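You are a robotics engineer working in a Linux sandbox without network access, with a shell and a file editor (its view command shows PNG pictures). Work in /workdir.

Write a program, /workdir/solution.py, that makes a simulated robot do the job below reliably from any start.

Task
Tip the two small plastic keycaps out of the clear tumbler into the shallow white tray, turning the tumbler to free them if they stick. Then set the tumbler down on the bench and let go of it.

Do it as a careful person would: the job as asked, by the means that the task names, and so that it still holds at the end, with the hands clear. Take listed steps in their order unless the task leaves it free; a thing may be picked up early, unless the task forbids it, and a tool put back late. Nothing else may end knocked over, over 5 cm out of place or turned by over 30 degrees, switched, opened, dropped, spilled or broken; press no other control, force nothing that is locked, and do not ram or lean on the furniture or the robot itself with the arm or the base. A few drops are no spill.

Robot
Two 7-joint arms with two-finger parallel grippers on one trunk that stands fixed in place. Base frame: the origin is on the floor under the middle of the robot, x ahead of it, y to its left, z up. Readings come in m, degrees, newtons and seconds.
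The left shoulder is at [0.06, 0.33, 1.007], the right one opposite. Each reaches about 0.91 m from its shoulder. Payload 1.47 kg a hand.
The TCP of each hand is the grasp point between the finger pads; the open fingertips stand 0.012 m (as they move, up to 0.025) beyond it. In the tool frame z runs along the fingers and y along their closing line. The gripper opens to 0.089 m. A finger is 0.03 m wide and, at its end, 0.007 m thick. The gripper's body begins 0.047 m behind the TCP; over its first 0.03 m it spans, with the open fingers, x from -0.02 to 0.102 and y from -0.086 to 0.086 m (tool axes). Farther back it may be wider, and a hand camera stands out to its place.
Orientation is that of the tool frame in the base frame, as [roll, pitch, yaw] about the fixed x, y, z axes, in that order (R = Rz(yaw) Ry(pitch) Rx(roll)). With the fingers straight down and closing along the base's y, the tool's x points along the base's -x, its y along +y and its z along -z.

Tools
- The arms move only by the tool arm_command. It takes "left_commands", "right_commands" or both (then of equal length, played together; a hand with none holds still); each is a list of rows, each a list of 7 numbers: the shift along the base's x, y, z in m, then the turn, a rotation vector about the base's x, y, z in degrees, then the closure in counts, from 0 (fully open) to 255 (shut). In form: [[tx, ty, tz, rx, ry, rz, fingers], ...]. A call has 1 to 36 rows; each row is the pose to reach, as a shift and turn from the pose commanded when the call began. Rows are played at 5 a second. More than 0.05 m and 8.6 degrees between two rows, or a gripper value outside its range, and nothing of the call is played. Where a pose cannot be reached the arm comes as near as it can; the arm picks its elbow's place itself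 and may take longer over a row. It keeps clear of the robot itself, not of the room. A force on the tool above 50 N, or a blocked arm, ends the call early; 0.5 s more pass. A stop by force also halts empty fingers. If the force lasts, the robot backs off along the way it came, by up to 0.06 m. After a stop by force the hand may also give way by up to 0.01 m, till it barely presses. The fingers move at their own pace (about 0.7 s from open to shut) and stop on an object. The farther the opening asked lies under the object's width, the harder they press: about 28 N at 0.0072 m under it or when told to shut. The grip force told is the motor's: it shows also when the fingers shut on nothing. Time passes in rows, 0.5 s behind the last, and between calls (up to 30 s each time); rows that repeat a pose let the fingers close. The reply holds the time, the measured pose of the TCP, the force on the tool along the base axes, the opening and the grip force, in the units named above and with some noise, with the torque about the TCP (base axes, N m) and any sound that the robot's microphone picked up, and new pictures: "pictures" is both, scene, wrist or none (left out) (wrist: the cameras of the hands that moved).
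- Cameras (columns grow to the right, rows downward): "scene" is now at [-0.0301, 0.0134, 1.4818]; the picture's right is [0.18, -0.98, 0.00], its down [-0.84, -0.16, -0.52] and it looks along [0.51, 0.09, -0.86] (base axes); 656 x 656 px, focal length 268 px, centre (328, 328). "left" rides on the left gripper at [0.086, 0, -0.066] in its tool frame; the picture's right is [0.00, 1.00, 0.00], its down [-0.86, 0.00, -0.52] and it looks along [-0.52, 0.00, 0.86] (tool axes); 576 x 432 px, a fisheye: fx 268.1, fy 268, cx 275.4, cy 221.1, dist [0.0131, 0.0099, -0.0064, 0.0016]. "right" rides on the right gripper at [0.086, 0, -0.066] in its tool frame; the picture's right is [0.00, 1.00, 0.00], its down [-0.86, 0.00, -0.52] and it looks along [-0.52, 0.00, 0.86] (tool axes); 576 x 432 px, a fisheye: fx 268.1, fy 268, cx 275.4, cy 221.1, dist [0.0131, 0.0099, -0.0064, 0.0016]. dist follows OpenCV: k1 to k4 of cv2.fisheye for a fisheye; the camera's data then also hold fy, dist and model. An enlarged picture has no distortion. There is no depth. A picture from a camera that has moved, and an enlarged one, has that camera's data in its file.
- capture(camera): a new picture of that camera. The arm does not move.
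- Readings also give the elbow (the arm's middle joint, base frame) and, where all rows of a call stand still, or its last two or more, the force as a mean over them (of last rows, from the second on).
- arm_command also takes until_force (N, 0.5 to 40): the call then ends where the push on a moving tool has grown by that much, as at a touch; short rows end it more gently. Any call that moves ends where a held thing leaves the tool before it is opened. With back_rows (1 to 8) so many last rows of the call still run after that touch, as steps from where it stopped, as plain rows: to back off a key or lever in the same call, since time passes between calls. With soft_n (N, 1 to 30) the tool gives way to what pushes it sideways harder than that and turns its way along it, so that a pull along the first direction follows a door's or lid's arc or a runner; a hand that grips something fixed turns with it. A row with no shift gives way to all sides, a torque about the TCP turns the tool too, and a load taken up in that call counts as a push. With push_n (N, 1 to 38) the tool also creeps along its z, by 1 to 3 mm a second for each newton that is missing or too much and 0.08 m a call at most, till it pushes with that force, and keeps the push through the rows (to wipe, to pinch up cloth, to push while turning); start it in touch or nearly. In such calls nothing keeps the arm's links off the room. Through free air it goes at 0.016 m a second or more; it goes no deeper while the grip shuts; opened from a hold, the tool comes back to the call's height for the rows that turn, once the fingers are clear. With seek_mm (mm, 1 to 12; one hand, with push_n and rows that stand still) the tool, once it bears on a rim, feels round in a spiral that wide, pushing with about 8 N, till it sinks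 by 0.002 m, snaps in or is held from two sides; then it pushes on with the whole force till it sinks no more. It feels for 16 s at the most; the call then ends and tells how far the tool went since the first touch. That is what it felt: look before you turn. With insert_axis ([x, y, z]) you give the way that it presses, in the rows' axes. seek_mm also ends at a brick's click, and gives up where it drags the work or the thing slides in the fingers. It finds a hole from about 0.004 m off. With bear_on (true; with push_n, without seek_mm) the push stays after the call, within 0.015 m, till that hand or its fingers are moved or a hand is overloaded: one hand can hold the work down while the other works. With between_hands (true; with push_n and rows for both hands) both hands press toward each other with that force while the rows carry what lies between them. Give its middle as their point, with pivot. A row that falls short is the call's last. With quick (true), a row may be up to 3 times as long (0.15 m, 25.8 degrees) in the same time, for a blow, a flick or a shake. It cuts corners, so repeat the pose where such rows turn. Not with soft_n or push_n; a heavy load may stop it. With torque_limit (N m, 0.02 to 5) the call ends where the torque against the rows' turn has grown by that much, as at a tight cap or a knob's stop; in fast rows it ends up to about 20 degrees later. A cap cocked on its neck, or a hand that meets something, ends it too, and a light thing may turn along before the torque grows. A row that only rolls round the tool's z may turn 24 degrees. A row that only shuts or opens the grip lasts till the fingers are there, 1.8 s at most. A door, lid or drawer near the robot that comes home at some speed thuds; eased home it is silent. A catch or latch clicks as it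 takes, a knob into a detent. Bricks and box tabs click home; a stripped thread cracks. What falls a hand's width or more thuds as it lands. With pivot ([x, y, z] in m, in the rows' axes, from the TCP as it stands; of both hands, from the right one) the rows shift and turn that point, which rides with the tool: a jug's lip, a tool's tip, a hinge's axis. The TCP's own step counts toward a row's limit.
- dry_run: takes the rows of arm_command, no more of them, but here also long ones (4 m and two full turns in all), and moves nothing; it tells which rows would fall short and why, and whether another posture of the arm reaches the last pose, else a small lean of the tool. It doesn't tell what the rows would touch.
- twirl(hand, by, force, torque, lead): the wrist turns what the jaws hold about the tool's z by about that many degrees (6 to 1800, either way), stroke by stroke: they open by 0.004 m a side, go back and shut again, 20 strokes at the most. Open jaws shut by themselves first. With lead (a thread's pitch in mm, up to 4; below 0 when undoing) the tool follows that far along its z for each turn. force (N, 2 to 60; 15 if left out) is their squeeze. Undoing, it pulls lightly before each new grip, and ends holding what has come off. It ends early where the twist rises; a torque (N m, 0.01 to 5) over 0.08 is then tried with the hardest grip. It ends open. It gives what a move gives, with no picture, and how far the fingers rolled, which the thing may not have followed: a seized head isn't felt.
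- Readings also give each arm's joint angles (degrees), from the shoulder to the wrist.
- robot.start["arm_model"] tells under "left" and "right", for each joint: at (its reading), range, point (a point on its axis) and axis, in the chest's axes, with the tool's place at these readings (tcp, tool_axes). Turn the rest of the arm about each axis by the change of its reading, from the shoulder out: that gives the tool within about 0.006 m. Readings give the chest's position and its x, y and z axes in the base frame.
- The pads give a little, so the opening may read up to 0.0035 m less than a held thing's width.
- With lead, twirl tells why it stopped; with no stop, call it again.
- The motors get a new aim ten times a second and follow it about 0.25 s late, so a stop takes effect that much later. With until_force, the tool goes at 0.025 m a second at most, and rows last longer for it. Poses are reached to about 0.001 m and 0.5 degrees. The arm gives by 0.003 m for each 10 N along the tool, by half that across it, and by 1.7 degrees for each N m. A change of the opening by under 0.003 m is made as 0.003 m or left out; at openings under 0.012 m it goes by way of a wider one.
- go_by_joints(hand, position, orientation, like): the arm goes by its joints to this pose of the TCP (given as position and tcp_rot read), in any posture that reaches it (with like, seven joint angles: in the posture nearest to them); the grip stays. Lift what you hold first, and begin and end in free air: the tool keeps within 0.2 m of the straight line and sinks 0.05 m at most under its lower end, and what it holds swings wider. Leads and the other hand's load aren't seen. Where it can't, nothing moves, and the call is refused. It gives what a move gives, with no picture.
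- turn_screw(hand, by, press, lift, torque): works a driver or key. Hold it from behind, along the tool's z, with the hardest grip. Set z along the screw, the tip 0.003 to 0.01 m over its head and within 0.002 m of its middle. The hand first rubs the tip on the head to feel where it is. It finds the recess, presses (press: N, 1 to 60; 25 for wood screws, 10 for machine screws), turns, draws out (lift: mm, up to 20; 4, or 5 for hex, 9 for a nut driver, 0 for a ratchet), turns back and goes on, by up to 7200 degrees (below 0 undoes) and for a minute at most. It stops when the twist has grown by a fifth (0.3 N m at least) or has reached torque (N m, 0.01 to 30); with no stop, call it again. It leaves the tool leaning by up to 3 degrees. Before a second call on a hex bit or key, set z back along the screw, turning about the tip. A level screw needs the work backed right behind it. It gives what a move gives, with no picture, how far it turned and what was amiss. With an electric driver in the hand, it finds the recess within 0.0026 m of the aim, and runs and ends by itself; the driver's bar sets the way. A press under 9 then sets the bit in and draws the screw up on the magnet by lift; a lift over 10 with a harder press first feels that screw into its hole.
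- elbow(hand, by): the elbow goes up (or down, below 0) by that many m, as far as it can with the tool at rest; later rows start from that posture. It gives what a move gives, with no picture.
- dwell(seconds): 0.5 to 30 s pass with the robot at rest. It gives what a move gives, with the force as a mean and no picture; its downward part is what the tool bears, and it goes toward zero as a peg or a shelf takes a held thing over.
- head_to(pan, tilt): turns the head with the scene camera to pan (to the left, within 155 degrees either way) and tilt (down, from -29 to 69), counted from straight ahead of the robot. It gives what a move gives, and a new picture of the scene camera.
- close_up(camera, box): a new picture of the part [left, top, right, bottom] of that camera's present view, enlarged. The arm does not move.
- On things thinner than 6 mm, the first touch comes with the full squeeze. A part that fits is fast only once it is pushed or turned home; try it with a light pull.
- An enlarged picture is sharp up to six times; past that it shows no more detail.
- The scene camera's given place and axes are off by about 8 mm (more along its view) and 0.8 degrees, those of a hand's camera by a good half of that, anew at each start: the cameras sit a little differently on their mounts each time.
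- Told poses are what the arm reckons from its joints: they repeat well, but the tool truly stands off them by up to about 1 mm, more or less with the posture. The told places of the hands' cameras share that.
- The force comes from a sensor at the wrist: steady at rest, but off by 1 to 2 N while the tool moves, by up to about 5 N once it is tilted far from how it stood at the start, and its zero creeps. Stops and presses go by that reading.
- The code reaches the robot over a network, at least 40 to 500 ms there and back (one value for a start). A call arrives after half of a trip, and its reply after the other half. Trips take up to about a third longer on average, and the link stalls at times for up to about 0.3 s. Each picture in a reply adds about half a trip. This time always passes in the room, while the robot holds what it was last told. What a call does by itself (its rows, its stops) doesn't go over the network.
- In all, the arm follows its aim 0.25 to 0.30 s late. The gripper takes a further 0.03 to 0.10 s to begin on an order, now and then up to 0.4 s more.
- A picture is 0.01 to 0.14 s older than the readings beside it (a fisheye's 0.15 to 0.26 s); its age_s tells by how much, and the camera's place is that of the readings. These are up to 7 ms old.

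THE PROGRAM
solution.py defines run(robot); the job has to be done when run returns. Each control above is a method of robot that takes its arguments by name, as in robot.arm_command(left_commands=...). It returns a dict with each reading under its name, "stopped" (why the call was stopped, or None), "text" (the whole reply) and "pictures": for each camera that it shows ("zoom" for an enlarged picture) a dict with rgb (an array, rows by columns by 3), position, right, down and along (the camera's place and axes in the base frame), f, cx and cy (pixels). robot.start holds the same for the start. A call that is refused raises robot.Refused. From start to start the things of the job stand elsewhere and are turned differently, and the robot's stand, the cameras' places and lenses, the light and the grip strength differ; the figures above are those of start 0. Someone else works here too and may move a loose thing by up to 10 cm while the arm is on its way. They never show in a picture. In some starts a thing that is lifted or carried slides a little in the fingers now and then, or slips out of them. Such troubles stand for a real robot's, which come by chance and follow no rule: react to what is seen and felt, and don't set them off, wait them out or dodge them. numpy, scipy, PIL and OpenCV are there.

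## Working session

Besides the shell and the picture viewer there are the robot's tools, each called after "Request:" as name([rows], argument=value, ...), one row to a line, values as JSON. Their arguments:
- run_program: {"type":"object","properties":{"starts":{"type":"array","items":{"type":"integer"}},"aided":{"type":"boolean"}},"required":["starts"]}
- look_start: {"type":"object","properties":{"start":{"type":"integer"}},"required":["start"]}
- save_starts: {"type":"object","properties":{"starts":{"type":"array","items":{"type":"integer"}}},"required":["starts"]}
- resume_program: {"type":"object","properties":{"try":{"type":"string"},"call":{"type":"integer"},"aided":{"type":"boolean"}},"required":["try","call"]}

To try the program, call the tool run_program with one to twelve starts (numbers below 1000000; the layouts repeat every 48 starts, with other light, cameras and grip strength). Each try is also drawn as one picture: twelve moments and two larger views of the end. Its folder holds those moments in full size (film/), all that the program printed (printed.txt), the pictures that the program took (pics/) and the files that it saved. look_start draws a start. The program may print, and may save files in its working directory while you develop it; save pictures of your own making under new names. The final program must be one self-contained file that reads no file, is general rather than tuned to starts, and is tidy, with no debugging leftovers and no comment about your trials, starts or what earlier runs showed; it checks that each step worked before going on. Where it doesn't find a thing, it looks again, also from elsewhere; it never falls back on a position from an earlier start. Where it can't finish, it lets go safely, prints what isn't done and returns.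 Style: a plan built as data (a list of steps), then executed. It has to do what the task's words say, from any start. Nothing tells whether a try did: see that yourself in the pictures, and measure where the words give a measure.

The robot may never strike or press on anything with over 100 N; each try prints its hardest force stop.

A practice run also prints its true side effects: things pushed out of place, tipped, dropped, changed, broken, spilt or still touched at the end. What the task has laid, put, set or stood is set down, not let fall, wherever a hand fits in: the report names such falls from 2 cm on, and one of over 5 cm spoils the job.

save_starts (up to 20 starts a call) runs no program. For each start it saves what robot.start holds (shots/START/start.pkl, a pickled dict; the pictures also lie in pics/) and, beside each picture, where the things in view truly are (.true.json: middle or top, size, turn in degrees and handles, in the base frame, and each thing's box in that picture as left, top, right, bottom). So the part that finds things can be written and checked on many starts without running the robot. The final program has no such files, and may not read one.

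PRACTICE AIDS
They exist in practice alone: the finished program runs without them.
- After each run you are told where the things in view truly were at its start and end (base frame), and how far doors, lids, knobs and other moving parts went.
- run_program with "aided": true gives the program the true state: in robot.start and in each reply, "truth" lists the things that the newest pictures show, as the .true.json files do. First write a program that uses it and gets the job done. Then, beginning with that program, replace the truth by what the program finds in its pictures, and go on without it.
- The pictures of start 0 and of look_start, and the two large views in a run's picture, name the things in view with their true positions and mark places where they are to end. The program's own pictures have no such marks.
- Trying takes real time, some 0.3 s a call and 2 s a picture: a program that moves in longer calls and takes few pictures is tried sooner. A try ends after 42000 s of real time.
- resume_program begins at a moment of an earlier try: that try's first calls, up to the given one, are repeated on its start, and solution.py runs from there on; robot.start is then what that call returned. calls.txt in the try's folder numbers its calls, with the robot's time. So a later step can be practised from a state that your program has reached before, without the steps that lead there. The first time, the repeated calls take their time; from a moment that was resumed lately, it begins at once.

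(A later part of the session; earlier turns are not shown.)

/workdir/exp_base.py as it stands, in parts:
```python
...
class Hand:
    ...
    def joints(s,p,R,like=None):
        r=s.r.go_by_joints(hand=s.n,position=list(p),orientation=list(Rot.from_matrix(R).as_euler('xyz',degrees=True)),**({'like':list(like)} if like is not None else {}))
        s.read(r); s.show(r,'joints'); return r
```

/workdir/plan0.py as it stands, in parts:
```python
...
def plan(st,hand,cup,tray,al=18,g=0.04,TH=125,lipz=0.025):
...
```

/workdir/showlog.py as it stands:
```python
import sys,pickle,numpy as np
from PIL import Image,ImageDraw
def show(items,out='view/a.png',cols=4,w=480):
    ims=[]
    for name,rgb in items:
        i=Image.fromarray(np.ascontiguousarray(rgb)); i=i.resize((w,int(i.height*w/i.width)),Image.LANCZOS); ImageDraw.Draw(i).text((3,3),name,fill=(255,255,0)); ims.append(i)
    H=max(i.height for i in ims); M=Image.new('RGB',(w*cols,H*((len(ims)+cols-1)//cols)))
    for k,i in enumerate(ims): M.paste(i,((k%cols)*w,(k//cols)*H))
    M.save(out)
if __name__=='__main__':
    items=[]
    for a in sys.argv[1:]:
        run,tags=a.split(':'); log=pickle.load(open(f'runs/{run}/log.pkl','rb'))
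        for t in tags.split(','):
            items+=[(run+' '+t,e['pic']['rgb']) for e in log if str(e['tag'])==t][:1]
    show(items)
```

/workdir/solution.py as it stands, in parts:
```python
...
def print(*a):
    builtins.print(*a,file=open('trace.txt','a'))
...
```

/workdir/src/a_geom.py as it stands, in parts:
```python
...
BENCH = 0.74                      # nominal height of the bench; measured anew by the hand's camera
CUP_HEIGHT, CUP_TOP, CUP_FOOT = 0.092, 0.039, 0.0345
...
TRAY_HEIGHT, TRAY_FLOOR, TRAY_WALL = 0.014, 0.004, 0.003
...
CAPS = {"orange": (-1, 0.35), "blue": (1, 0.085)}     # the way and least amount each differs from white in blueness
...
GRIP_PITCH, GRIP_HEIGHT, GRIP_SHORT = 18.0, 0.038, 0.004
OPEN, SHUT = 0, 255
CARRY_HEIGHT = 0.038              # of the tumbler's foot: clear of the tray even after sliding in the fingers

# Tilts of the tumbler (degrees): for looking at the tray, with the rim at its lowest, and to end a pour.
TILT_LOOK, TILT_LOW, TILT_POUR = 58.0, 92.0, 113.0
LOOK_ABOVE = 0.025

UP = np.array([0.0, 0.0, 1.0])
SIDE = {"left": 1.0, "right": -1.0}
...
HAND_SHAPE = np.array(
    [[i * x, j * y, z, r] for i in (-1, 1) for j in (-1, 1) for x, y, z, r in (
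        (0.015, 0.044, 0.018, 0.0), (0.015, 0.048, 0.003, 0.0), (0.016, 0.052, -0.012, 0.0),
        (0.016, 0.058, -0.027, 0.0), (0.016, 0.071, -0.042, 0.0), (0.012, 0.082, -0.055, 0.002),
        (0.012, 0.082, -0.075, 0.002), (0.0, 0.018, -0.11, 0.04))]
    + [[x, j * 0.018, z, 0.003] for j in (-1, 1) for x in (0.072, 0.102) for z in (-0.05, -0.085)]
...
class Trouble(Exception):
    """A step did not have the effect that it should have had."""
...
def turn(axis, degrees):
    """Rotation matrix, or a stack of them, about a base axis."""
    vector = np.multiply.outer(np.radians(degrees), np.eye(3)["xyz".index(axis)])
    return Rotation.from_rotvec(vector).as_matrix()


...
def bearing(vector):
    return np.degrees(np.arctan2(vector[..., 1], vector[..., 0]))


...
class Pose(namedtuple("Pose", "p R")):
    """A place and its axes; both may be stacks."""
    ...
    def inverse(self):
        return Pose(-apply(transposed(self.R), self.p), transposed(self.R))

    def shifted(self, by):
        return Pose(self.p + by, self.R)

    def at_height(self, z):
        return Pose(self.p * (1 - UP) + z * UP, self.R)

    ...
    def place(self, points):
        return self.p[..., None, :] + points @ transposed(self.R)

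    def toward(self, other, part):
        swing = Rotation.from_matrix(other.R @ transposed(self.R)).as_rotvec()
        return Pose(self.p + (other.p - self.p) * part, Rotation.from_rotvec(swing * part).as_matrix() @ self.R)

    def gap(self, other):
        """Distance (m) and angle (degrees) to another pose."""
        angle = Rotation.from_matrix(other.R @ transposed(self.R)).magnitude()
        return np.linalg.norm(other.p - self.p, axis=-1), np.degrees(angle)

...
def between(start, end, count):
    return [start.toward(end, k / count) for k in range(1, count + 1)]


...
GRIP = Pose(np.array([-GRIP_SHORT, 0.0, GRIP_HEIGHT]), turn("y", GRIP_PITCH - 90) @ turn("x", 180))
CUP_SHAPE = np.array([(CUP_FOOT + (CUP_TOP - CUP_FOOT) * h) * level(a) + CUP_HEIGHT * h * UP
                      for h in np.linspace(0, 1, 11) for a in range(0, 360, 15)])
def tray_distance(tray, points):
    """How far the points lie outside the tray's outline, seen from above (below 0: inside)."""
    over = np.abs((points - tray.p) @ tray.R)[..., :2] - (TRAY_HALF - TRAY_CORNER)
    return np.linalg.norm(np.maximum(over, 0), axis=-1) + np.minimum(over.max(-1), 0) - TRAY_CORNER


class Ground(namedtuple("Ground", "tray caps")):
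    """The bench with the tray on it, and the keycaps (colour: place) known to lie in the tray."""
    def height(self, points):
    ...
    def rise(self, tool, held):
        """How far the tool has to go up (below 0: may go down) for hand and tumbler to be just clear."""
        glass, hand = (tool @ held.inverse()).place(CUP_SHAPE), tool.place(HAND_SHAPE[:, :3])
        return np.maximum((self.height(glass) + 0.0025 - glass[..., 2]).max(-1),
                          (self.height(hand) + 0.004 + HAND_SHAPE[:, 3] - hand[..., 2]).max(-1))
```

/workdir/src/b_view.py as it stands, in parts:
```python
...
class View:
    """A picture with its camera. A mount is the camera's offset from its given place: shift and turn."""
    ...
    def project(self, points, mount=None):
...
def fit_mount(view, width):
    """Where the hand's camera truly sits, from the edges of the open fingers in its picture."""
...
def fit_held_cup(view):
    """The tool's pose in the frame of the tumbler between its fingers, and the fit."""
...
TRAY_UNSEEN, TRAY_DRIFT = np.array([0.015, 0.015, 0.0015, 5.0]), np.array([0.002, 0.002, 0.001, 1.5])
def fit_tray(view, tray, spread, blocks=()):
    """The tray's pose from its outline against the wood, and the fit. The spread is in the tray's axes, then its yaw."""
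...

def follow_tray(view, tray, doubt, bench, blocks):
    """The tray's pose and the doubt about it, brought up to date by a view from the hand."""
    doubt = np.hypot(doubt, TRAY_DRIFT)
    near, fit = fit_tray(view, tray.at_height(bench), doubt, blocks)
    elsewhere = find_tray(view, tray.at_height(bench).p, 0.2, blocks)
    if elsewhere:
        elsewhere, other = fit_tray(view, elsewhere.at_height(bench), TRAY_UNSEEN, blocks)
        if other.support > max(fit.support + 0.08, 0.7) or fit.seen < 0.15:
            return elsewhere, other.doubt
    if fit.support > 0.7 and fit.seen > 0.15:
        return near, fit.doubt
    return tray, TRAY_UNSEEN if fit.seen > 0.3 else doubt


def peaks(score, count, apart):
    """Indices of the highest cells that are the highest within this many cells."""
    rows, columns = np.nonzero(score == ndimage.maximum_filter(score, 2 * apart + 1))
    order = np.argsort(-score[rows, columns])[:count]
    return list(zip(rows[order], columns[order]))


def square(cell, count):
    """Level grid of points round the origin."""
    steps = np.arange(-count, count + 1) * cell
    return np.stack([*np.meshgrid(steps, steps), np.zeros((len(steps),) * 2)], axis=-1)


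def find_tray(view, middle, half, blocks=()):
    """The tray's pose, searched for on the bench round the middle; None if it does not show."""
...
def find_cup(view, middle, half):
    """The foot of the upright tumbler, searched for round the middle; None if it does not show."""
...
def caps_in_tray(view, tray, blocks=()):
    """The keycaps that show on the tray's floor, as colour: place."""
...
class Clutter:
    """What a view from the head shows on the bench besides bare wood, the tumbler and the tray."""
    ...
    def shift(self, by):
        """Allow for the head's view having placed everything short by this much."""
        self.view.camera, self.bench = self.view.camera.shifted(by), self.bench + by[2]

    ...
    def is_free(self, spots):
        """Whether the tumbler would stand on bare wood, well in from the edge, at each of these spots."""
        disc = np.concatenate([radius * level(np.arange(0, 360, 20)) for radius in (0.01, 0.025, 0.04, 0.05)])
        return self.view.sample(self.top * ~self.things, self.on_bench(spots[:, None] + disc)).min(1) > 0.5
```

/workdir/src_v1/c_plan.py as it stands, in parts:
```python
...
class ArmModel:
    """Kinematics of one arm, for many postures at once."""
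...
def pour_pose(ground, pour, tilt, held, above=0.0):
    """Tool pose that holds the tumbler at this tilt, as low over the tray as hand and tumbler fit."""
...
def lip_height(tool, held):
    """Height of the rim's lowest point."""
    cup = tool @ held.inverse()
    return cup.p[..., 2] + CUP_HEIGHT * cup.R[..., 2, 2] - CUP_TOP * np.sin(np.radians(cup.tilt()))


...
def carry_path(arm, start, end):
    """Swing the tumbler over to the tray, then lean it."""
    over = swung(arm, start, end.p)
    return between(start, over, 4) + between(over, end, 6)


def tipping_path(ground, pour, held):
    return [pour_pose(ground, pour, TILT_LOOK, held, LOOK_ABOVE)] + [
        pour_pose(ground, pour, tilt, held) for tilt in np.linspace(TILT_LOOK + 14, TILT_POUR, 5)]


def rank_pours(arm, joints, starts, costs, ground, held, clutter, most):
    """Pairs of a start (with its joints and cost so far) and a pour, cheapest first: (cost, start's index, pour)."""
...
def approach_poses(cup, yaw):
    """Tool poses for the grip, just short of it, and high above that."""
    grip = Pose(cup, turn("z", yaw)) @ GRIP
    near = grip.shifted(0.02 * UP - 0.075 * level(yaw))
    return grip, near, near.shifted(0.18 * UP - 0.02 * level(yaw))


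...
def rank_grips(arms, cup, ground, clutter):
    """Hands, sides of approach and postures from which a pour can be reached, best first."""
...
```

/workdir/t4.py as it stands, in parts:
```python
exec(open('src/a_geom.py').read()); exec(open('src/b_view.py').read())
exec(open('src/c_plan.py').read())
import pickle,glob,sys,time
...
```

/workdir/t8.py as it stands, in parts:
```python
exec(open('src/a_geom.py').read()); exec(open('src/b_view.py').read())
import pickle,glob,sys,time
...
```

View /workdir/view/a.png

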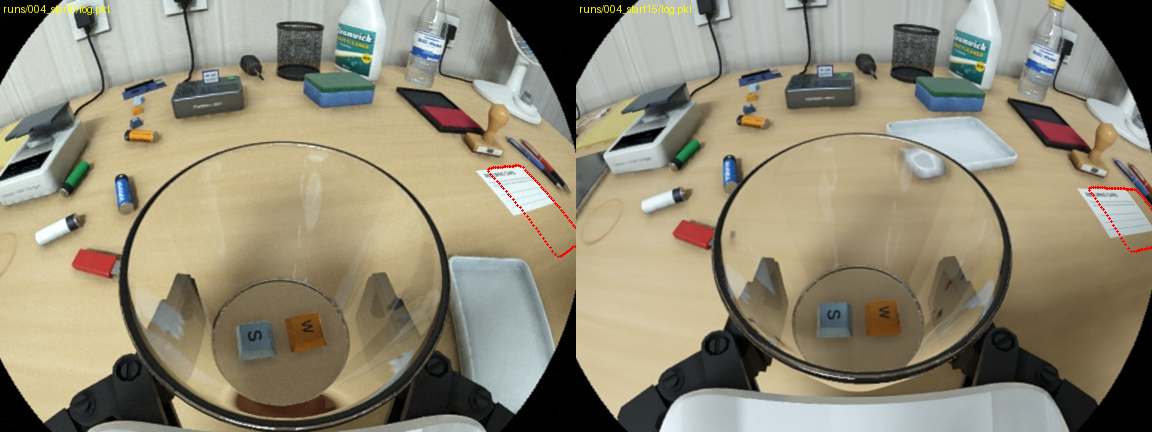

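```bash
cd /workdir && python3 - <<'EOF'
p='src/b_view.py'; s=open(p).read()
old=s[s.index("def follow_tray"):s.index("def peaks")]
new='''def follow_tray(view, tray, doubt, bench, blocks):
    """The tray's pose and the doubt about it, brought up to date by a view from the hand."""
    doubt = np.hypot(doubt, TRAY_DRIFT)
    near, fit = fit_tray(view, tray.at_height(bench), doubt, blocks)
    if fit.seen < 0.2:
        return tray, doubt
    elsewhere = fit.support < 0.92 and find_tray(view, near.p, 0.125, blocks)
    if elsewhere:
        elsewhere, other = fit_tray(view, elsewhere.at_height(bench), TRAY_UNSEEN, blocks)
        if other.support > max(fit.support + 0.08, 0.85):
            return elsewhere, other.doubt
    return (near, fit.doubt) if fit.support > 0.75 else (tray, TRAY_UNSEEN)


'''
s=s.replace(old,new)
open(p,'w').write(s)

p='src/a_geom.py'; s=open(p).read()
s=s.replace('''OPEN, SHUT = 0, 255
''','''OPEN, SHUT = 0, 255
HELD_WIDTH = (0.066, 0.083)       # opening of the fingers on the tumbler
''')
s=s.replace('''                          (self.height(hand) + 0.004 + HAND_SHAPE[:, 3] - hand[..., 2]).max(-1))
''','''                          (self.height(hand) + 0.004 + HAND_SHAPE[:, 3] - hand[..., 2]).max(-1))

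    def aloft(self, tool, held):
        """The tool's pose moved up or down to the height for carrying the tumbler."""
        lowest = (tool @ held.inverse()).place(CUP_SHAPE)[..., 2].min(-1)
        rise = np.maximum(self.tray.p[2] + CARRY_HEIGHT - lowest, self.rise(tool, held) + 0.012)
        return tool.shifted(np.multiply.outer(rise, UP))
''')
s=s.replace("LOOK_ABOVE = 0.025\n","")
open(p,'w').write(s)

p='src/c_plan.py'; s=open(p).read()
s=s.replace('''def tipping_path(ground, pour, held):
    return [pour_pose(ground, pour, TILT_LOOK, held, LOOK_ABOVE)] + [
        pour_pose(ground, pour, tilt, held) for tilt in np.linspace(TILT_LOOK + 14, TILT_POUR, 5)]
''','''def look_pose(ground, pour, held):
    """Leaning over the tray, with the keycaps still safe in the tumbler and the tray in the camera's view."""
    return ground.aloft(pour_pose(ground, pour, TILT_LOOK, held), held)


def tipping_path(ground, pour, held):
    return [look_pose(ground, pour, held)] + [
        pour_pose(ground, pour, tilt, held) for tilt in np.linspace(TILT_LOOK + 14, TILT_POUR, 5)]
''')
open(p,'w').write(s)
EOF
cat > src/d_hand.py <<'EOF'

# ---------------------------------------------------------------- moving

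class Hand:
    """One arm: keeps its newest readings, takes pictures and plays paths of tool poses."""

    def __init__(self, robot, side):
        self.robot, self.side, self.fingers = robot, side, OPEN
        self.model = ArmModel(robot.start, side)
        self.mount = np.zeros(6)
        self.read(robot.start)

    def read(self, reply):
        name = self.side + "_"
        self.pose = Pose(np.array(reply[name + "position"], float),
                         Rotation.from_euler("xyz", reply[name + "tcp_rot"], degrees=True).as_matrix())
        self.joints = np.radians([reply[name + "joint angles"]])
        self.width = reply[name + "gripper_width"]
        self.stopped = reply["stopped"]

    def look(self):
        """A view from the hand's camera; open fingers in it tell how the camera sits."""
        reply = self.robot.capture(camera=self.side)
        self.read(reply)
        view = View(reply["pictures"][self.side], self.pose)
        if self.fingers == OPEN and not self.mount.any():
            fit = fit_mount(view, self.width)
            self.mount = fit.values if fit.support > 0.9 else self.mount
        view.mount = self.mount
        return view

    def steps(self, path, length, degrees):
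        """Poses that pass along the path in even steps no longer than those given."""
        path = [self.pose] + list(path)
        gaps = np.array([a.gap(b) for a, b in zip(path, path[1:])]) / (length, degrees)
        ends = np.r_[0, np.cumsum(gaps.max(1) + 1e-6)]
        marks = np.linspace(0, ends[-1], int(ends[-1]) + 2)[1:]
        parts = np.interp(marks, ends, np.arange(len(path))).clip(0, len(path) - 1 - 1e-9)
        return [path[int(part)].toward(path[int(part) + 1], part % 1) for part in parts]

    def rows(self, poses):
        return {self.side + "_commands": [
            [*map(float, pose.p - self.pose.p),
             *map(float, Rotation.from_matrix(pose.R @ self.pose.R.T).as_rotvec(degrees=True)), self.fingers]
            for pose in poses]}

    def move(self, path, length=0.025, degrees=5.0, **options):
        """Follow the path, in rows no longer than given. True if the tool got to its end."""
        poses = self.steps(path, length, degrees)
        poses.append(poses[-1])
        for first in range(0, len(poses), 36):
            self.read(self.robot.arm_command(**self.rows(poses[first:first + 36]), pictures="none", **options))
            if self.stopped:
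                return False
        distance, angle = self.pose.gap(poses[-1])
        return distance < 0.004 and angle < 2.0

    def go(self, path, **options):
        """Follow a path that has to be free."""
        if not self.move(path, **options):
            raise Trouble(f"the {self.side} hand did not get there ({self.stopped or 'out of reach'})")

    def can_follow(self, path):
        return not any("fall short" in key for key in self.robot.dry_run(**self.rows(path)))

    def set_fingers(self, closure):
        self.fingers = closure
        self.read(self.robot.arm_command(**self.rows([self.pose] * 3), pictures="none"))

    def go_by_joints(self, pose, joints):
        """Go to the pose in the posture nearest to these joints. False if the robot has no way there."""
        orientation = Rotation.from_matrix(pose.R).as_euler("xyz", degrees=True)
        try:
            self.read(self.robot.go_by_joints(hand=self.side, position=pose.p.tolist(), orientation=orientation.tolist(),
                                              like=np.degrees(joints).tolist()))
        except self.robot.Refused:
            return False
        if self.stopped:
            raise Trouble(f"the {self.side} arm was stopped ({self.stopped})")
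        return True

    def swing(self, outward):
        """Turn the whole arm about its shoulder, till it points this many degrees outward."""
        shoulder = self.model.shoulder
        angle = SIDE[self.side] * outward - bearing(self.pose.p - shoulder)
        if abs(angle) > 3:
            turns = [Pose(shoulder, turn("z", part)) for part in np.linspace(0, angle, 8)]
            self.move([about @ self.pose.shifted(-shoulder) for about in turns], 0.045, 8.0)
EOF
cat > src/e_job.py <<'EOF'


# ---------------------------------------------------------------- the job

WORK_MIDDLE, WORK_HALF = np.array([0.72, 0.0, BENCH]), 0.42
HEAD_LOOKS = [(0, 45), (20, 42), (-20, 42)]           # pan and tilt
PARKED, LOOKOUT = 50.0, -20.0                         # how far outward an idle arm points
LEG = (0.055, 20.0)                                   # longest way (m, degrees) that the tumbler is carried unseen
ROUNDS = 6

# A pour is a list of marks: the tumbler's tilt, and how far it is turned about its own axis.
# The later ones, for keycaps that stick, go steeper and turn it to and fro.
POURS = [
    [(tilt, 0) for tilt in np.arange(TILT_LOW + 3, TILT_POUR + 1, 3)],
    [(98, 0), (104, 0), (108, 25), (113, -25), (118, 25), (123, -25), (128, 25), (131, 0)],
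    [(98, 0), (104, 0), (110, -45), (118, 45), (126, -45), (134, 45), (142, -45), (150, 0)],
]


class Job:
    """What is known about the things, and the steps of the plan."""

    def __init__(self, robot):
        self.robot = robot
        self.hands = {side: Hand(robot, side) for side in SIDE}
        self.pours = list(POURS)          # those not yet used
        self.head_error = np.zeros(3)     # how far things truly lie from where the head sees them
        self.failed_grips = []
        self.regrips = 0
        self.done = False
        self.cup = self.ground = self.doubt = self.clutter = None
        self.hand = self.rest = self.grip = None        # the hand at work, where it came from and how it grips
        self.held = self.pour = None                    # the tool in the tumbler's frame while that is held
        self.trail = []                                 # the poses through which the tumbler has been carried

    # ------------------------------------------------------------ looking

    def zoom(self, wide, pixel, half):
        """An enlarged view from the head, round this pixel of its wide view."""
        low = np.clip(pixel - half, 0, np.array(wide.grey.shape[::-1]) - 2 * half).astype(int)
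        reply = self.robot.close_up(camera="scene", box=[*low.tolist(), *(low + 2 * half).tolist()])
        return View(reply["pictures"]["zoom"])

    def lookouts(self):
        """Pairs of a view of the bench and, from the head, the wide view that it is a part of."""
        for pan, tilt in HEAD_LOOKS:
            wide = View(self.robot.head_to(pan=pan, tilt=tilt)["pictures"]["scene"])
            yield self.zoom(wide, wide.centre, int(wide.focal[0] / 2)), wide
        for hand in self.hands.values():
            hand.swing(LOOKOUT)
            view = hand.look()
            hand.swing(PARKED)
            yield view, None

    def anchor(self, cup):
        """Take this as the tumbler's place, and move what the head saw along with it."""
        shift, self.cup = cup - self.cup, cup
        self.ground = Ground(self.ground.tray.shifted(shift).at_height(cup[2]),
                             {colour: place + shift for colour, place in self.ground.caps.items()})
        self.clutter.shift(shift)
        return shift

    def sight_cup(self, within):
        """The standing tumbler's place as the working hand sees it."""
        for _ in range(2):
            cup = find_cup(self.hand.look(), self.cup, 0.16)
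            if cup is not None and np.linalg.norm((cup - self.cup)[:2]) < within:
                return cup
        raise Trouble("the tumbler is not where it was")

    def watch(self, tray=False, caps=False):
        """See how the tumbler lies in the fingers and, if asked, where the tray is and what lies in it."""
        view = self.hand.look()
        if not HELD_WIDTH[0] < self.hand.width < HELD_WIDTH[1]:
            self.held = None
            raise Trouble("the tumbler is not in the fingers")
        held, fit = fit_held_cup(view)
        distance, angle = held.gap(self.held)
        if fit.support > 0.6 and (distance > 0.0015 or angle > 1.5):
            self.held = held
        blocks = [(view.tool @ self.held.inverse()).place(CUP_SHAPE)]
        if tray:
            pose, self.doubt = follow_tray(view, self.ground.tray, self.doubt, self.cup[2], blocks)
            self.ground = self.ground._replace(tray=pose)
        if caps:
            self.ground.caps.update(caps_in_tray(view, self.ground.tray, blocks))
        return fit.support > 0.6

    def missing(self):
        return [colour for colour in CAPS if self.ground is None or colour not in self.ground.caps]

    # ------------------------------------------------------------ the steps

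    def clear_view(self):
        for hand in self.hands.values():
            hand.swing(PARKED)

    def survey(self):
        """Find the tumbler, the tray and any keycaps in it; look on while something is missing."""
        cup = tray = first = None
        caps, poured = {}, len(self.pours) < len(POURS)
        for view, wide in self.lookouts():
            first = first or view
            cup = find_cup(view, WORK_MIDDLE, WORK_HALF) if cup is None else cup
            seen = find_tray(view, WORK_MIDDLE, WORK_HALF)
            tray = tray or seen
            if seen and poured:
                caps.update(caps_in_tray(self.zoom(wide, wide.project(seen.p), 40) if wide else view, seen))
            if cup is not None and tray and (len(caps) == len(CAPS) or not poured):
                break
        self.cup, self.ground, self.doubt = cup, tray and Ground(tray, caps), TRAY_UNSEEN
        if cup is None or tray is None:
            raise Trouble("no standing tumbler is in sight" if cup is None else "the tray is not in sight")
        self.clutter = Clutter(first, cup, tray)
        self.anchor(cup * (1 - UP) + BENCH * UP + self.head_error)
        self.done = not self.missing()

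    def reach(self):
        """Choose the hand and the side to grip from, and bring that hand above the tumbler."""
        if not self.pours:
            raise Trouble("tipping and turning have not brought both keycaps into the tray")
        arms = {side: hand.model for side, hand in self.hands.items()}
        grips = rank_grips(arms, self.cup, self.ground, self.clutter)
        grips.sort(key=lambda grip: any(grip.side == side and abs(grip.yaw - yaw) < 8 for side, yaw in self.failed_grips))
        for grip in grips[:8]:
            self.hand, self.grip = self.hands[grip.side], grip
            self.rest = self.hand.pose, self.hand.joints[0]
            if self.hand.go_by_joints(approach_poses(self.cup, grip.yaw)[2], grip.joints):
                self.head_error += self.anchor(self.sight_cup(within=0.035))
                return
        raise Trouble("neither hand can both grip the tumbler and pour from it")

    def descend(self):
        """Come down in front of the tumbler, making sure on the way that it still stands there."""
        for part in (0.55, 1.0):
            _, near, high = approach_poses(self.cup, self.grip.yaw)
            self.hand.go([high.toward(near, part)])
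            self.cup = self.sight_cup(within=0.01)

    def take(self):
        grip, near, _ = approach_poses(self.cup, self.grip.yaw)
        self.hand.go([near, grip], length=0.012)
        self.hand.set_fingers(SHUT)
        self.held, self.trail = GRIP, []
        if not self.watch():
            raise Trouble("the tumbler's rim does not show between the fingers")

    def lift(self):
        self.hand.go([self.ground.aloft(self.hand.pose, self.held)], length=0.01)
        self.watch(tray=True)

    def choose_pour(self):
        hand = self.hand
        start = Pose(hand.pose.p[None], hand.pose.R[None])
        ranked = rank_pours(hand.model, hand.joints, start, np.zeros(1), self.ground, self.held, self.clutter, 200)
        for _, _, pour in ranked[:3] + ranked[3::8]:
            look, *tipping = tipping_path(self.ground, pour, self.held)
            if hand.can_follow(carry_path(hand.model, hand.pose, look) + tipping):
                return pour
        self.failed_grips.append((self.grip.side, self.grip.yaw))
        raise Trouble("the tray cannot be reached with this grip")

    def carry(self):
        """Bring the tumbler over the tray and lean it, leg by leg, choosing anew when something has shifted."""
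        chosen_for = None
        for _ in range(24):
            distance, angle = self.held.gap(GRIP)
            if (distance > 0.012 or angle > 14) and self.regrips < 2:
                self.regrips += 1
                raise Trouble("the tumbler has slid in the fingers and needs a new grip")
            state = self.ground.tray, self.held
            if chosen_for is None or any(np.greater(a.gap(b), (0.005, 4)).any() for a, b in zip(state, chosen_for)):
                self.pour, chosen_for = self.choose_pour(), state
            look = look_pose(self.ground, self.pour, self.held)
            if np.less(self.hand.pose.gap(look), (0.006, 3)).all():
                break
            self.trail.append(self.hand.pose)
            self.leg(self.hand.steps(carry_path(self.hand.model, self.hand.pose, look), *LEG)[0])
        else:
            raise Trouble("the tumbler has not come to rest over the tray")
        if self.doubt[:2].max() > 0.006:
            raise Trouble("the tray is not where it was")

    def leg(self, pose):
        self.hand.go([self.ground.aloft(pose, self.held)], length=0.014, degrees=4.0)
        self.watch(tray=True)

    def lean(self, tilt, twist=0.0, above=0.0, degrees=2.0):
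        """Go to a mark of the pour, if the arm can, with the rim low over the tray; rise a little at a touch."""
        hand, held, pour = self.hand, self.held, self.pour._replace(spin=self.pour.spin + twist)
        lowest = lip_height(pour_pose(self.ground, pour, TILT_LOW, held), held)
        goal = pour_pose(self.ground, pour, tilt, held)
        goal = goal.shifted((max(lowest - lip_height(goal, held), 0) + above) * UP)
        path = [pose.shifted(max(self.ground.rise(pose, held), 0) * UP) for pose in [hand.pose] + between(hand.pose, goal, 4)]
        if twist or tilt > TILT_POUR:
            if not hand.can_follow(path):
                return
        if not hand.move(path, 0.003, degrees, until_force=6):
            self.watch()
            hand.go([hand.pose.shifted(0.005 * UP)], length=0.003)

    def tip(self):
        """Pour slowly and low, so that the keycaps do not hop out; then count them, and pour again if need be."""
        while self.missing() and self.pours:
            for tilt, above in ((74, 0.012), (86, 0.005), (TILT_LOW, 0.0)):
                self.lean(tilt, above=above, degrees=2.5 if tilt < TILT_LOW else 0.6)
                self.watch(tray=tilt < 80)
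            for tilt, twist in self.pours.pop(0):
                self.lean(tilt, twist, degrees=1.5 if twist else 0.2 if tilt <= TILT_POUR else 1.0)
                self.watch()
            self.hand.go([self.hand.pose.shifted(0.016 * UP)], length=0.005)
            for tilt in (TILT_LOW + 6, 76):
                self.lean(tilt, above=0.018, degrees=3.0)
                self.watch(caps=True)
            self.hand.go([look_pose(self.ground, self.pour, self.held)], length=0.014, degrees=4.0)
            self.watch(tray=True, caps=True)

    def carry_back(self):
        """Go back along the way that the tumbler came."""
        while self.held is not None and self.trail:
            self.leg(self.trail.pop())

    def set_down(self):
        """Stand the tumbler upright on the free spot nearest to where it stood."""
        if self.held is None:
            return
        spots = self.cup + square(0.015, 7).reshape(-1, 3)
        distance = np.linalg.norm(spots - self.cup, axis=1)
        free = (self.clutter.is_free(spots) | (distance == 0)) & (tray_distance(self.ground.tray, spots) > CUP_FOOT + 0.01)
        stand = Pose(spots[np.argmin(distance + ~free)], turn("z", self.grip.yaw))
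        for _ in range(3):
            held = self.held
            for part in (0.0, 0.5, 1.0):
                tool = (stand @ held).toward(Pose((stand @ held).p, stand.R @ GRIP.R), part)
                foot = tool.shifted((self.cup[2] - (tool @ held.inverse()).place(CUP_SHAPE)[:, 2].min()) * UP)
                if self.ground.rise(foot, held) < 0.005 and self.hand.can_follow([foot.shifted(0.015 * UP), foot]):
                    break
            self.hand.move([foot.shifted(0.015 * UP)], 0.008, 3.0)
            self.watch()
            if self.held is held:
                break
        if self.hand.move([foot.shifted(-0.008 * UP)], 0.003, until_force=4):
            raise Trouble("the tumbler has not met the bench")

    def let_go(self):
        if self.hand and self.hand.fingers != OPEN:
            self.hand.set_fingers(OPEN)
            self.held = None

    def withdraw(self):
        """Draw the hand back along its fingers, then up and away to where it came from."""
        if self.hand:
            hand, self.hand = self.hand, None
            clear = self.cup[2] + 0.235
            if hand.pose.p[2] < clear - 0.02:
                back = hand.pose.shifted(-0.08 * hand.pose.R[:, 2] * (hand.pose.p[2] < self.cup[2] + CUP_HEIGHT))
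                hand.move([back], 0.012)
                hand.move([hand.pose.at_height(clear)])
            hand.go_by_joints(*self.rest)

    def check(self):
        self.survey()
        if not self.done:
            raise Trouble(f"no {' or '.join(self.missing())} keycap shows in the tray")


Step = namedtuple("Step", "name action")

PUT_AWAY = [
    Step("carry the tumbler back", Job.carry_back),
    Step("set it down", Job.set_down),
    Step("let go of it", Job.let_go),
    Step("withdraw the hand", Job.withdraw),
]
PLAN = [
    Step("move the arms out of the view", Job.clear_view),
    Step("find the tumbler and the tray", Job.survey),
    Step("reach over the tumbler", Job.reach),
    Step("come down to it", Job.descend),
    Step("grip it", Job.take),
    Step("lift it", Job.lift),
    Step("carry it to the tray", Job.carry),
    Step("tip the keycaps out", Job.tip),
    *PUT_AWAY,
    Step("check the result", Job.check),
]


def attempt(job, step):
    """Carry out a step; say so if it did not work."""
    try:
        step.action(job)
    except (Trouble, job.robot.Refused) as trouble:
        print(f"Could not {step.name}: {trouble}.")
        return False
    return True


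def run(robot):
    """Go through the plan; after a failed step, put the tumbler away safely and begin again."""
    job = Job(robot)
    for _ in range(ROUNDS):
        if all(job.done or attempt(job, step) for step in PLAN):
            print("Done: both keycaps lie in the tray and the tumbler stands on the bench.")
            return
        for step in PUT_AWAY:
            attempt(job, step)
    for colour in job.missing():
        print(f"Not done: the {colour} keycap is not seen in the tray.")
    if job.cup is None:
        print("Not done: the tumbler is not seen standing on the bench.")
EOF
cat > src/z_dev.py <<'EOF'


# ================= development tracer (never part of the final file)
import pickle as _pk, time as _tm, builtins as _bi, traceback as _tb
np.set_printoptions(precision=1,suppress=True,linewidth=220)
_log=[]; _T={}; _S=dict(step='',job=None,t=0)
def _tr(*a): _bi.print(*a,file=open('trace.txt','a'))
class _Proxy:
    def __init__(s,r): s._r=r; s.start=r.start; s.Refused=r.Refused
    def __getattr__(s,name):
        f=getattr(s._r,name)
        def call(**k):
            _S['n']=_S.get('n',0)+1
            try: r=f(**k)
            except s._r.Refused as e: _tr('  REFUSED',name,e); raise
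            _S['t']=r.get('time_s',_S['t'])
            for t in r.get('truth') or []: _T[t['name']]=t
            if r.get('stopped'): _tr('  STOP',_S['n'],name,r['stopped'][:110])
            if name=='dry_run':
                if any('fall short' in x for x in r): _tr('  dry',r['text'][:200].replace('\n',' | '))
                elif not _S.get('dry'): _S['dry']=1; _tr('  dry ok',list(r),r['text'][:200].replace('\n',' | '))
            snd=[l for l in r['text'].split('\n') if 'sound' in l.lower()]
            if snd: _tr('  SOUND',snd)
            for c,pic in (r.get('pictures') or {}).items():
                j=_S['job']; h=j and j.hands.get(c)
                pose=h and (np.array(r[c+'_position']),Rotation.from_euler('xyz',r[c+'_tcp_rot'],degrees=True).as_matrix())
                pic=dict(pic); pic['rgb']=cv2.imencode('.png',np.ascontiguousarray(pic['rgb']),[cv2.IMWRITE_PNG_COMPRESSION,1])[1]
                with open('log.pks','ab') as o:
                    _pk.dump(dict(tag=_S['step'],n=_S['n'],cam=c,pic=pic,truth=r.get('truth') or [],pose=pose,width=h and r[c+'_gripper_width'],mount=h and h.mount),o)
                _S['force']=h and r[c+'_contact_force']
            return r
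        return call
def _truth(j):
    if 'tumbler' not in _T or j.ground is None: return ''
    t=_T['weighing tray']; tp=Pose(np.array(t['centre'])-.007*UP,turn('z',t['yaw'])); c=_T['tumbler']; out=' || tray err %s'%((j.ground.tray.p-tp.p)*1e3)
    if j.held is not None:
        cup=j.hand.pose@j.held.inverse(); out+=' cup err %s tilt %s'%((cup.p+.046*cup.R[:,2]-c['centre'])*1e3,c['tilt'])
    elif j.cup is not None: out+=' cup err %s'%((j.cup+.046*UP-c['centre'])*1e3)
    return out+' caps %s'%[((np.array(t['centre'])-tp.p)@tp.R*1000).round().astype(int).tolist() for n,t in _T.items() if 'keycap' in n and t['centre'][0]<0.97]
_watch=Job.watch
def _w(j,**k):
    r=_watch(j,**k); d,a=j.held.gap(GRIP); cup=j.hand.pose@j.held.inverse()
    _tr('  #%d %s w%.4f F%s slip %.0f/%.0f tilt %.0f lip %.0f tray %s d%.0f %s'%(_S['n'],'' if r else 'NOFIT',j.hand.width,_S['force'],d*1e3,a,cup.tilt(),(lip_height(j.hand.pose,j.held)-j.ground.tray.p[2]-TRAY_FLOOR)*1e3,
        (j.ground.tray.p*1e3).round(),j.doubt[:2].max()*1e3,''.join(k[0] for k in j.ground.caps))+_truth(j))
    return r
Job.watch=_w
_choose=Job.choose_pour
def _c(j):
    p=_choose(j); _tr('  pour',p.spot*1e3,p.heading,p.spin); return p
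Job.choose_pour=_c
_attempt=attempt
def attempt(job,step):
    _S['job']=job; _S['step']=step.action.__name__; t=_tm.process_time()
    try: ok=_attempt(job,step)
    except Exception: _tr(_tb.format_exc()); raise
    extra=''
    if step.action.__name__ in('survey','check','reach','descend') and job.ground and job.cup is not None:
        extra='cup %s tray %s %.0f caps %s'%(job.cup*1e3,job.ground.tray.p*1e3,bearing(job.ground.tray.R[:,0]),list(job.ground.caps))+_truth(job)
        if step.action.__name__=='reach' and job.grip: extra+=' %s yaw %.0f cost %.2f mount %s'%(job.grip.side,job.grip.yaw,job.grip.cost,job.hand.mount*1e3)
    _tr('%s %s #%d t=%.0f cpu %.1f'%(step.action.__name__,'ok' if ok else 'FAILED',_S.get('n',0),_S['t'],_tm.process_time()-t),extra)
    return ok
_run=run
def run(robot): _run(_Proxy(robot))
EOF
cat > build.sh <<'EOF'
#!/bin/bash
cd /workdir
cat src/a_geom.py src/b_view.py src/c_plan.py src/d_hand.py src/e_job.py > solution.py
[ "$1" = final ] || cat src/z_dev.py $2 >> solution.py
python3 -c "import ast;ast.parse(open('solution.py').read())" && python3 -m pyflakes solution.py 2>/dev/null; wc -l solution.py
EOF
chmod +x build.sh; ./build.sh dev; python3 t8.py | cut -c1-150 | sed -n '4p;10p'
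```

```text
1116 solution.py
start7 m1.00 b 0.4 |lif 1.00 [3 1 0] d3 |ove 1.00 [3 1 0] d3 |rea 0.88 [1 0 1] d0 |bri 1.00 [ 1 1 -1] d1b |90 0.89 [ 1 1 0] d1b |102 0.90 [ 1 1 0] d1b
start6 m1.00 b 0.1 |lif 1.00 [-3 -4 0] d2 |ove 1.00 [-21 17  0] d2 |rea 1.00 [ 1 -1 1] d1 |bri 1.00 [ 1 0 0] d2 |90 1.00 [ 2 0 1] d2 |102 1.00 [ 2 0 1
```

Request:
run_program(starts=[11], aided=true)

```text
start 11: the program crashed; ended at 16 s after 6 calls; force stops 0; side effects: none; picture: runs/006_start11/film.png
truly, at the start (base frame, m): tumbler middle [0.75, 0.07, 0.786], turned 180.0 degrees; weighing tray middle [0.861, -0.099, 0.747], turned -91.0 degrees
truly, at the end (base frame, m): tumbler middle [0.75, 0.07, 0.786], turned 180.0 degrees; weighing tray middle [0.861, -0.099, 0.747], turned -91.0 degrees; spare keycap middle [0.75, 0.058, 0.757], turned -180.0 degrees; spare keycap middle [0.75, 0.082, 0.757], turned -180.0 degrees; usb stick middle [0.83, 0.201, 0.744], turned -108.0 degrees; blue rechargeable battery middle [0.909, 0.194, 0.747], turned 110.0 degrees; white rechargeable battery middle [0.874, 0.261, 0.747], turned -160.0 degrees; green rechargeable battery middle [0.951, 0.272, 0.747], turned -105.0 degrees
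Traceback (most recent call last):
  File "solution.py", line 1116, in run
    def run(robot): _run(_Proxy(robot))
                    ~~~~^^^^^^^^^^^^^^^
  File "solution.py", line 1045, in run
    if all(job.done or attempt(job, step) for step in PLAN):
       ~~~^^^^^^^^^^^^^^^^^^^^^^^^^^^^^^^^^^^^^^^^^^^^^^^^^
  File "solution.py", line 1045, in <genexpr>
    if all(job.done or attempt(job, step) for step in PLAN):
                       ~~~~~~~^^^^^^^^^^^
  File "solution.py", line 1107, in attempt
    try: ok=_attempt(job,step)
            ~~~~~~~~^^^^^^^^^^
  File "solution.py", line 1034, in attempt
    step.action(job)
    ~~~~~~~~~~~^^^^^
  File "solution.py", line 871, in reach
    self.head_error += self.anchor(self.sight_cup(within=0.035))
                                   ~~~~~~~~~~~~~~^^^^^^^^^^^^^^
  File "solution.py", line 808, in sight_cup
    cup = find_cup(self.hand.look(), self.cup, 0.16)
                   ~~~~~~~~~~~~~~^^
  File "solution.py", line 677, in look
    reply = self.robot.capture(camera=self.side)
  File "solution.py", line 1079, in call
    pose=h and (np.array(r[c+'_position']),Rotation.from_euler('xyz',r[c+'_tcp_rot'],degrees=True).as_matrix())
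                         ~^^^^^^^^^^^^^^^
KeyError: 'right_position'
```

```bash
cd /workdir && python3 - <<'EOF'
p='src/d_hand.py'; s=open(p).read()
s=s.replace('''        reply = self.robot.capture(camera=self.side)
        self.read(reply)
        view = View(reply["pictures"][self.side], self.pose)
''','''        view = View(self.robot.capture(camera=self.side)["pictures"][self.side], self.pose)
''')
open(p,'w').write(s)
p='src/z_dev.py'; s=open(p).read()
s=s.replace("""pose=h and (np.array(r[c+'_position']),Rotation.from_euler('xyz',r[c+'_tcp_rot'],degrees=True).as_matrix())""","pose=h and tuple(h.pose)")
s=s.replace("width=h and r[c+'_gripper_width']","width=h and h.width")
s=s.replace("""                _S['force']=h and r[c+'_contact_force']
""","""            j=_S['job']
            if j and j.hand and j.hand.side+'_contact_force' in r: _S['force']=np.array(r[j.hand.side+'_contact_force'])
""")
open(p,'w').write(s)
EOF
./build.sh dev
```

```text
1115 solution.py
```

Request:
run_program(starts=[11], aided=true)

```text
start 11: the program ran to its end; ended at 149 s after 90 calls; force stops 0; side effects: none; picture: runs/007_start11/film.png
truly, at the start (base frame, m): tumbler middle [0.75, 0.07, 0.786], turned 180.0 degrees; weighing tray middle [0.861, -0.099, 0.747], turned -91.0 degrees
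truly, at the end (base frame, m): tumbler middle [0.75, 0.072, 0.786], turned -180.0 degrees; weighing tray middle [0.861, -0.099, 0.747], turned -91.0 degrees; spare keycap middle [0.871, -0.095, 0.751], turned -167.0 degrees; spare keycap middle [0.876, -0.108, 0.751], turned -104.0 degrees
truly, parts that move: charger lid turns from 0 (shut) to 110 (open) degrees: -0 at the start, -0 to -0 on the way, -0 at the end; small computer's power button slides from 0 (shut) to 2 (open) mm: -0 at the start, -0 to -0 on the way, -0 at the end; ink pad lid turns from 0 (shut) to 178 (open) degrees: 178 at the start, 178 to 178 on the way, 178 at the end
Done: both keycaps lie in the tray and the tumbler stands on the bench.
```

```bash
cd /workdir && cut -c1-230 runs/007_start11/trace.txt
```

```text
clear_view ok #2 t=6 cpu 0.0 
survey ok #4 t=8 cpu 0.6 cup [740.4  64.  740. ] tray [ 852.8 -103.8  740. ] 89 caps [] || tray err [-8.2 -4.8  0. ] cup err [-9.6 -6.   0. ] caps []
reach ok #6 t=16 cpu 1.0 cup [748.4  69.7 739. ] tray [860.8 -98.1 739. ] 89 caps [] || tray err [-0.2  0.9 -1. ] cup err [-1.6 -0.3 -1. ] caps [[-179, -114, 17]] right yaw 0 cost 1.11 mount [-2.1 -1.5 -0.4  0.4  1.2  4.9]
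descend ok #10 t=20 cpu 0.1 cup [749.   70.7 738.1] tray [860.8 -98.1 739. ] 89 caps [] || tray err [-0.2  0.9 -1. ] cup err [-1.   0.7 -1.9] caps []
  #13  w0.0736 F[-0.4  0.1  0.3] slip 0/0 tilt 0 lip 88 tray [861. -98. 739.] d15  || tray err [-0.2  0.9 -1. ] cup err [-0.9  0.8 -1.1] tilt 0 caps []
take ok #13 t=25 cpu 0.1 
  #15  w0.0736 F[ 0.   0.2 -2.4] slip 0/0 tilt 0 lip 125 tray [ 862. -101.  739.] d2  || tray err [ 1.4 -1.7 -1.1] cup err [-0.9  0.6 -1.5] tilt 0 caps []
lift ok #15 t=27 cpu 0.1 
  dry ok ['stopped', 'text', 'every row is in reach', 'truth', 'pictures'] every row is in reach
  pour [13.3  0.   0. ] 195.0 45.0
  #18  w0.0736 F[-0.2  0.5 -2.8] slip 0/0 tilt 0 lip 127 tray [ 862. -100.  738.] d1  || tray err [ 0.6 -1.2 -1.6] cup err [-0.9  0.2 -1.2] tilt 0 caps []
  #20  w0.0736 F[-0.1  0.4 -2.5] slip 0/0 tilt 0 lip 126 tray [ 862. -101.  738.] d1  || tray err [ 0.6 -1.5 -1.7] cup err [-1.4  0.6 -1.1] tilt 0 caps [[-110, -38, 54]]
  #22  w0.0736 F[ 0.1  0.4 -2.6] slip 0/0 tilt 6 lip 126 tray [ 861. -100.  738.] d1  || tray err [ 0.2 -1.1 -2.1] cup err [-1.6  1.1 -0.7] tilt 6 caps [[-89, -14, 59]]
  #24  w0.0736 F[-0.2  0.1 -2.4] slip 0/0 tilt 23 lip 116 tray [861. -99. 738.] d1  || tray err [ 0.2 -0.  -1.5] cup err [-0.8  1.3 -0.5] tilt 23 caps [[-80, -8, 62]]
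  #26  w0.0736 F[-0.1  0.7 -2.6] slip 0/0 tilt 40 lip 101 tray [860. -97. 739.] d1  || tray err [-0.6  2.  -0.9] cup err [-0.9  0.9 -0.6] tilt 40 caps [[-82, -3, 62]]
  #28  w0.0736 F[ 0.   0.3 -2.3] slip 2/1 tilt 57 lip 78 tray [861. -96. 739.] d0  || tray err [-0.4  2.8 -0.6] cup err [-0.9  1.6 -0.8] tilt 58 caps [[-90, -8, 60]]
carry ok #28 t=42 cpu 0.7 
  #30  w0.0736 F[ 0.1  0.5 -2.3] slip 2/1 tilt 74 lip 38 tray [861. -96. 739.] d2  || tray err [ 0.1  2.8 -0.5] cup err [-1.1  1.8 -0.6] tilt 75 caps [[-89, -8, 40]]
  #32  w0.0736 F[-0.1  0.3 -2.4] slip 2/1 tilt 86 lip 19 tray [861. -96. 739.] d2  || tray err [ 0.1  2.8 -0.5] cup err [-1.2  1.9  0.2] tilt 86 caps [[-87, -6, 35]]
  #34  w0.0736 F[-0.3  0.5 -1.3] slip 2/1 tilt 92 lip 9 tray [861. -96. 739.] d2  || tray err [ 0.1  2.8 -0.5] cup err [-0.8  2.5  0.1] tilt 93 caps [[-86, -7, 33]]
  #36  w0.0736 F[-0.4  0.5 -2.3] slip 2/1 tilt 95 lip 9 tray [861. -96. 739.] d2  || tray err [ 0.1  2.8 -0.5] cup err [-1.2  2.8  0.1] tilt 95 caps [[-85, -5, 36]]
  #38  w0.0736 F[-0.4  0.1 -1.7] slip 2/1 tilt 98 lip 9 tray [861. -96. 739.] d2  || tray err [ 0.1  2.8 -0.5] cup err [-0.5  2.6  0.7] tilt 99 caps [[-40, -4, 25]]
  #40  w0.0736 F[-0.1  0.3 -2.2] slip 2/1 tilt 101 lip 9 tray [861. -96. 739.] d2  || tray err [ 0.1  2.8 -0.5] cup err [-0.6  2.   0.6] tilt 101 caps [[-40, -4, 26]]
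  #42  w0.0736 F[-0.2  0.4 -2. ] slip 2/1 tilt 104 lip 10 tray [861. -96. 739.] d2  || tray err [ 0.1  2.8 -0.5] cup err [-1.2  2.9  0.9] tilt 104 caps [[5, 14, 12]]
  #44  w0.0736 F[-0.4  0.4 -2.3] slip 2/1 tilt 107 lip 9 tray [861. -96. 739.] d2  || tray err [ 0.1  2.8 -0.5] cup err [-0.4  2.2  0.2] tilt 107 caps [[9, 15, 11]]
  #46  w0.0736 F[-0.5 -0.1 -2.1] slip 2/1 tilt 110 lip 9 tray [861. -96. 739.] d2  || tray err [ 0.1  2.8 -0.5] cup err [-0.1  2.7  1. ] tilt 111 caps [[9, 15, 11]]
  #48  w0.0736 F[-0.6  0.4 -2.2] slip 2/1 tilt 113 lip 9 tray [861. -96. 739.] d2  || tray err [ 0.1  2.8 -0.5] cup err [-0.4  2.2  1.6] tilt 114 caps [[9, 15, 11]]
  #51  w0.0736 F[-0.6  0.1 -2. ] slip 2/1 tilt 98 lip 28 tray [861. -96. 739.] d2 ob || tray err [ 0.1  2.8 -0.5] cup err [-1.1  2.7  0. ] tilt 98 caps [[9, 15, 11]]
  #53  w0.0736 F[-0.5  0.5 -2. ] slip 2/1 tilt 76 lip 41 tray [861. -96. 739.] d2 ob || tray err [ 0.1  2.8 -0.5] cup err [-0.4  2.  -0.2] tilt 77 caps [[9, 15, 11]]
  #55  w0.0736 F[ 0.3  0.6 -2.2] slip 2/1 tilt 58 lip 81 tray [861. -96. 739.] d0 ob || tray err [-0.1  2.6 -1. ] cup err [-0.2  2.3 -0.5] tilt 58 caps [[9, 15, 11]]
tip ok #55 t=93 cpu 1.0 
  #57  w0.0736 F[-0.1  0.4 -2.5] slip 2/1 tilt 40 lip 101 tray [861. -97. 739.] d1 ob || tray err [-0.5  1.9 -1. ] cup err [-0.6  1.6 -1. ] tilt 40 caps []
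  #59  w0.0736 F[-0.2  0.2 -2.2] slip 1/1 tilt 23 lip 118 tray [861. -98. 739.] d1 ob || tray err [-0.2  0.7 -1.2] cup err [-0.4  0.9 -0.6] tilt 23 caps []
  #61  w0.0736 F[-0.4  0.5 -2.4] slip 1/1 tilt 5 lip 126 tray [861. -99. 738.] d1 ob || tray err [-0.2 -0.5 -1.5] cup err [-0.7  0.8 -0.7] tilt 6 caps []
  #63  w0.0736 F[ 0.1  0.3 -2.5] slip 1/1 tilt 1 lip 126 tray [ 861. -100.  738.] d1 ob || tray err [-0.2 -0.6 -1.8] cup err [-0.3  0.2 -0.1] tilt 0 caps []
  #65  w0.0736 F[-0.1  0.3 -2.3] slip 1/1 tilt 1 lip 125 tray [ 861. -100.  739.] d1 ob || tray err [ 0.1 -1.  -1.4] cup err [-0.6  0.7 -0.7] tilt 0 caps []
  #67  w0.0736 F[-0.5  0.4 -2.3] slip 1/1 tilt 1 lip 125 tray [ 862. -100.  739.] d1 ob || tray err [ 0.9 -1.2 -1.3] cup err [-0.4 -0.1 -1.5] tilt 0 caps []
carry_back ok #67 t=108 cpu 0.5 
  #70  w0.0736 F[-0.1  0.5 -2. ] slip 1/1 tilt 0 lip 102 tray [ 862. -100.  739.] d1 ob || tray err [ 0.9 -1.2 -1.3] cup err [-0.6  0.2 -0.8] tilt 1 caps []
  STOP 71 arm_command stopped in row 8 (right hand): the force on the tool changed by as much as was asked; the commanded pose now l
set_down ok #71 t=113 cpu 0.1 
let_go ok #72 t=114 cpu 0.0 
withdraw ok #75 t=125 cpu 0.0 
check ok #90 t=148 cpu 2.5 cup [748.   71.3 739. ] tray [860.8 -98.1 739. ] 89 caps ['orange', 'blue'] || tray err [-0.2  0.9 -1. ] cup err [-2.  -0.7 -1. ] caps [[9, 15, 11]]
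```

```bash
cd /workdir && cat > lg.py <<'EOF'
import sys,pickle,numpy as np,cv2,glob
from showlog import show
def load(run):
    f=open(glob.glob(f'/workdir/runs/*{run}/log.pks')[-1] if not run.startswith('runs') else run,'rb'); out=[]
    while True:
        try: e=pickle.load(f)
        except EOFError: return out
        e['pic']['rgb']=cv2.imdecode(e['pic']['rgb'],1); out.append(e)
if __name__=='__main__':
    items=[]
    for a in sys.argv[1:]:
        run,tags=a.split(':'); log=load(run)
        for t in tags.split(','):
            items+=[(f"{run} {e['tag']} #{e['n']}",e['pic']['rgb']) for e in log if t in(e['tag'],str(e['n']))]
    show(items[:16],w=400 if len(items)>4 else 480)
EOF
python3 lg.py 007_start11:check
```

```text
(no output)
```

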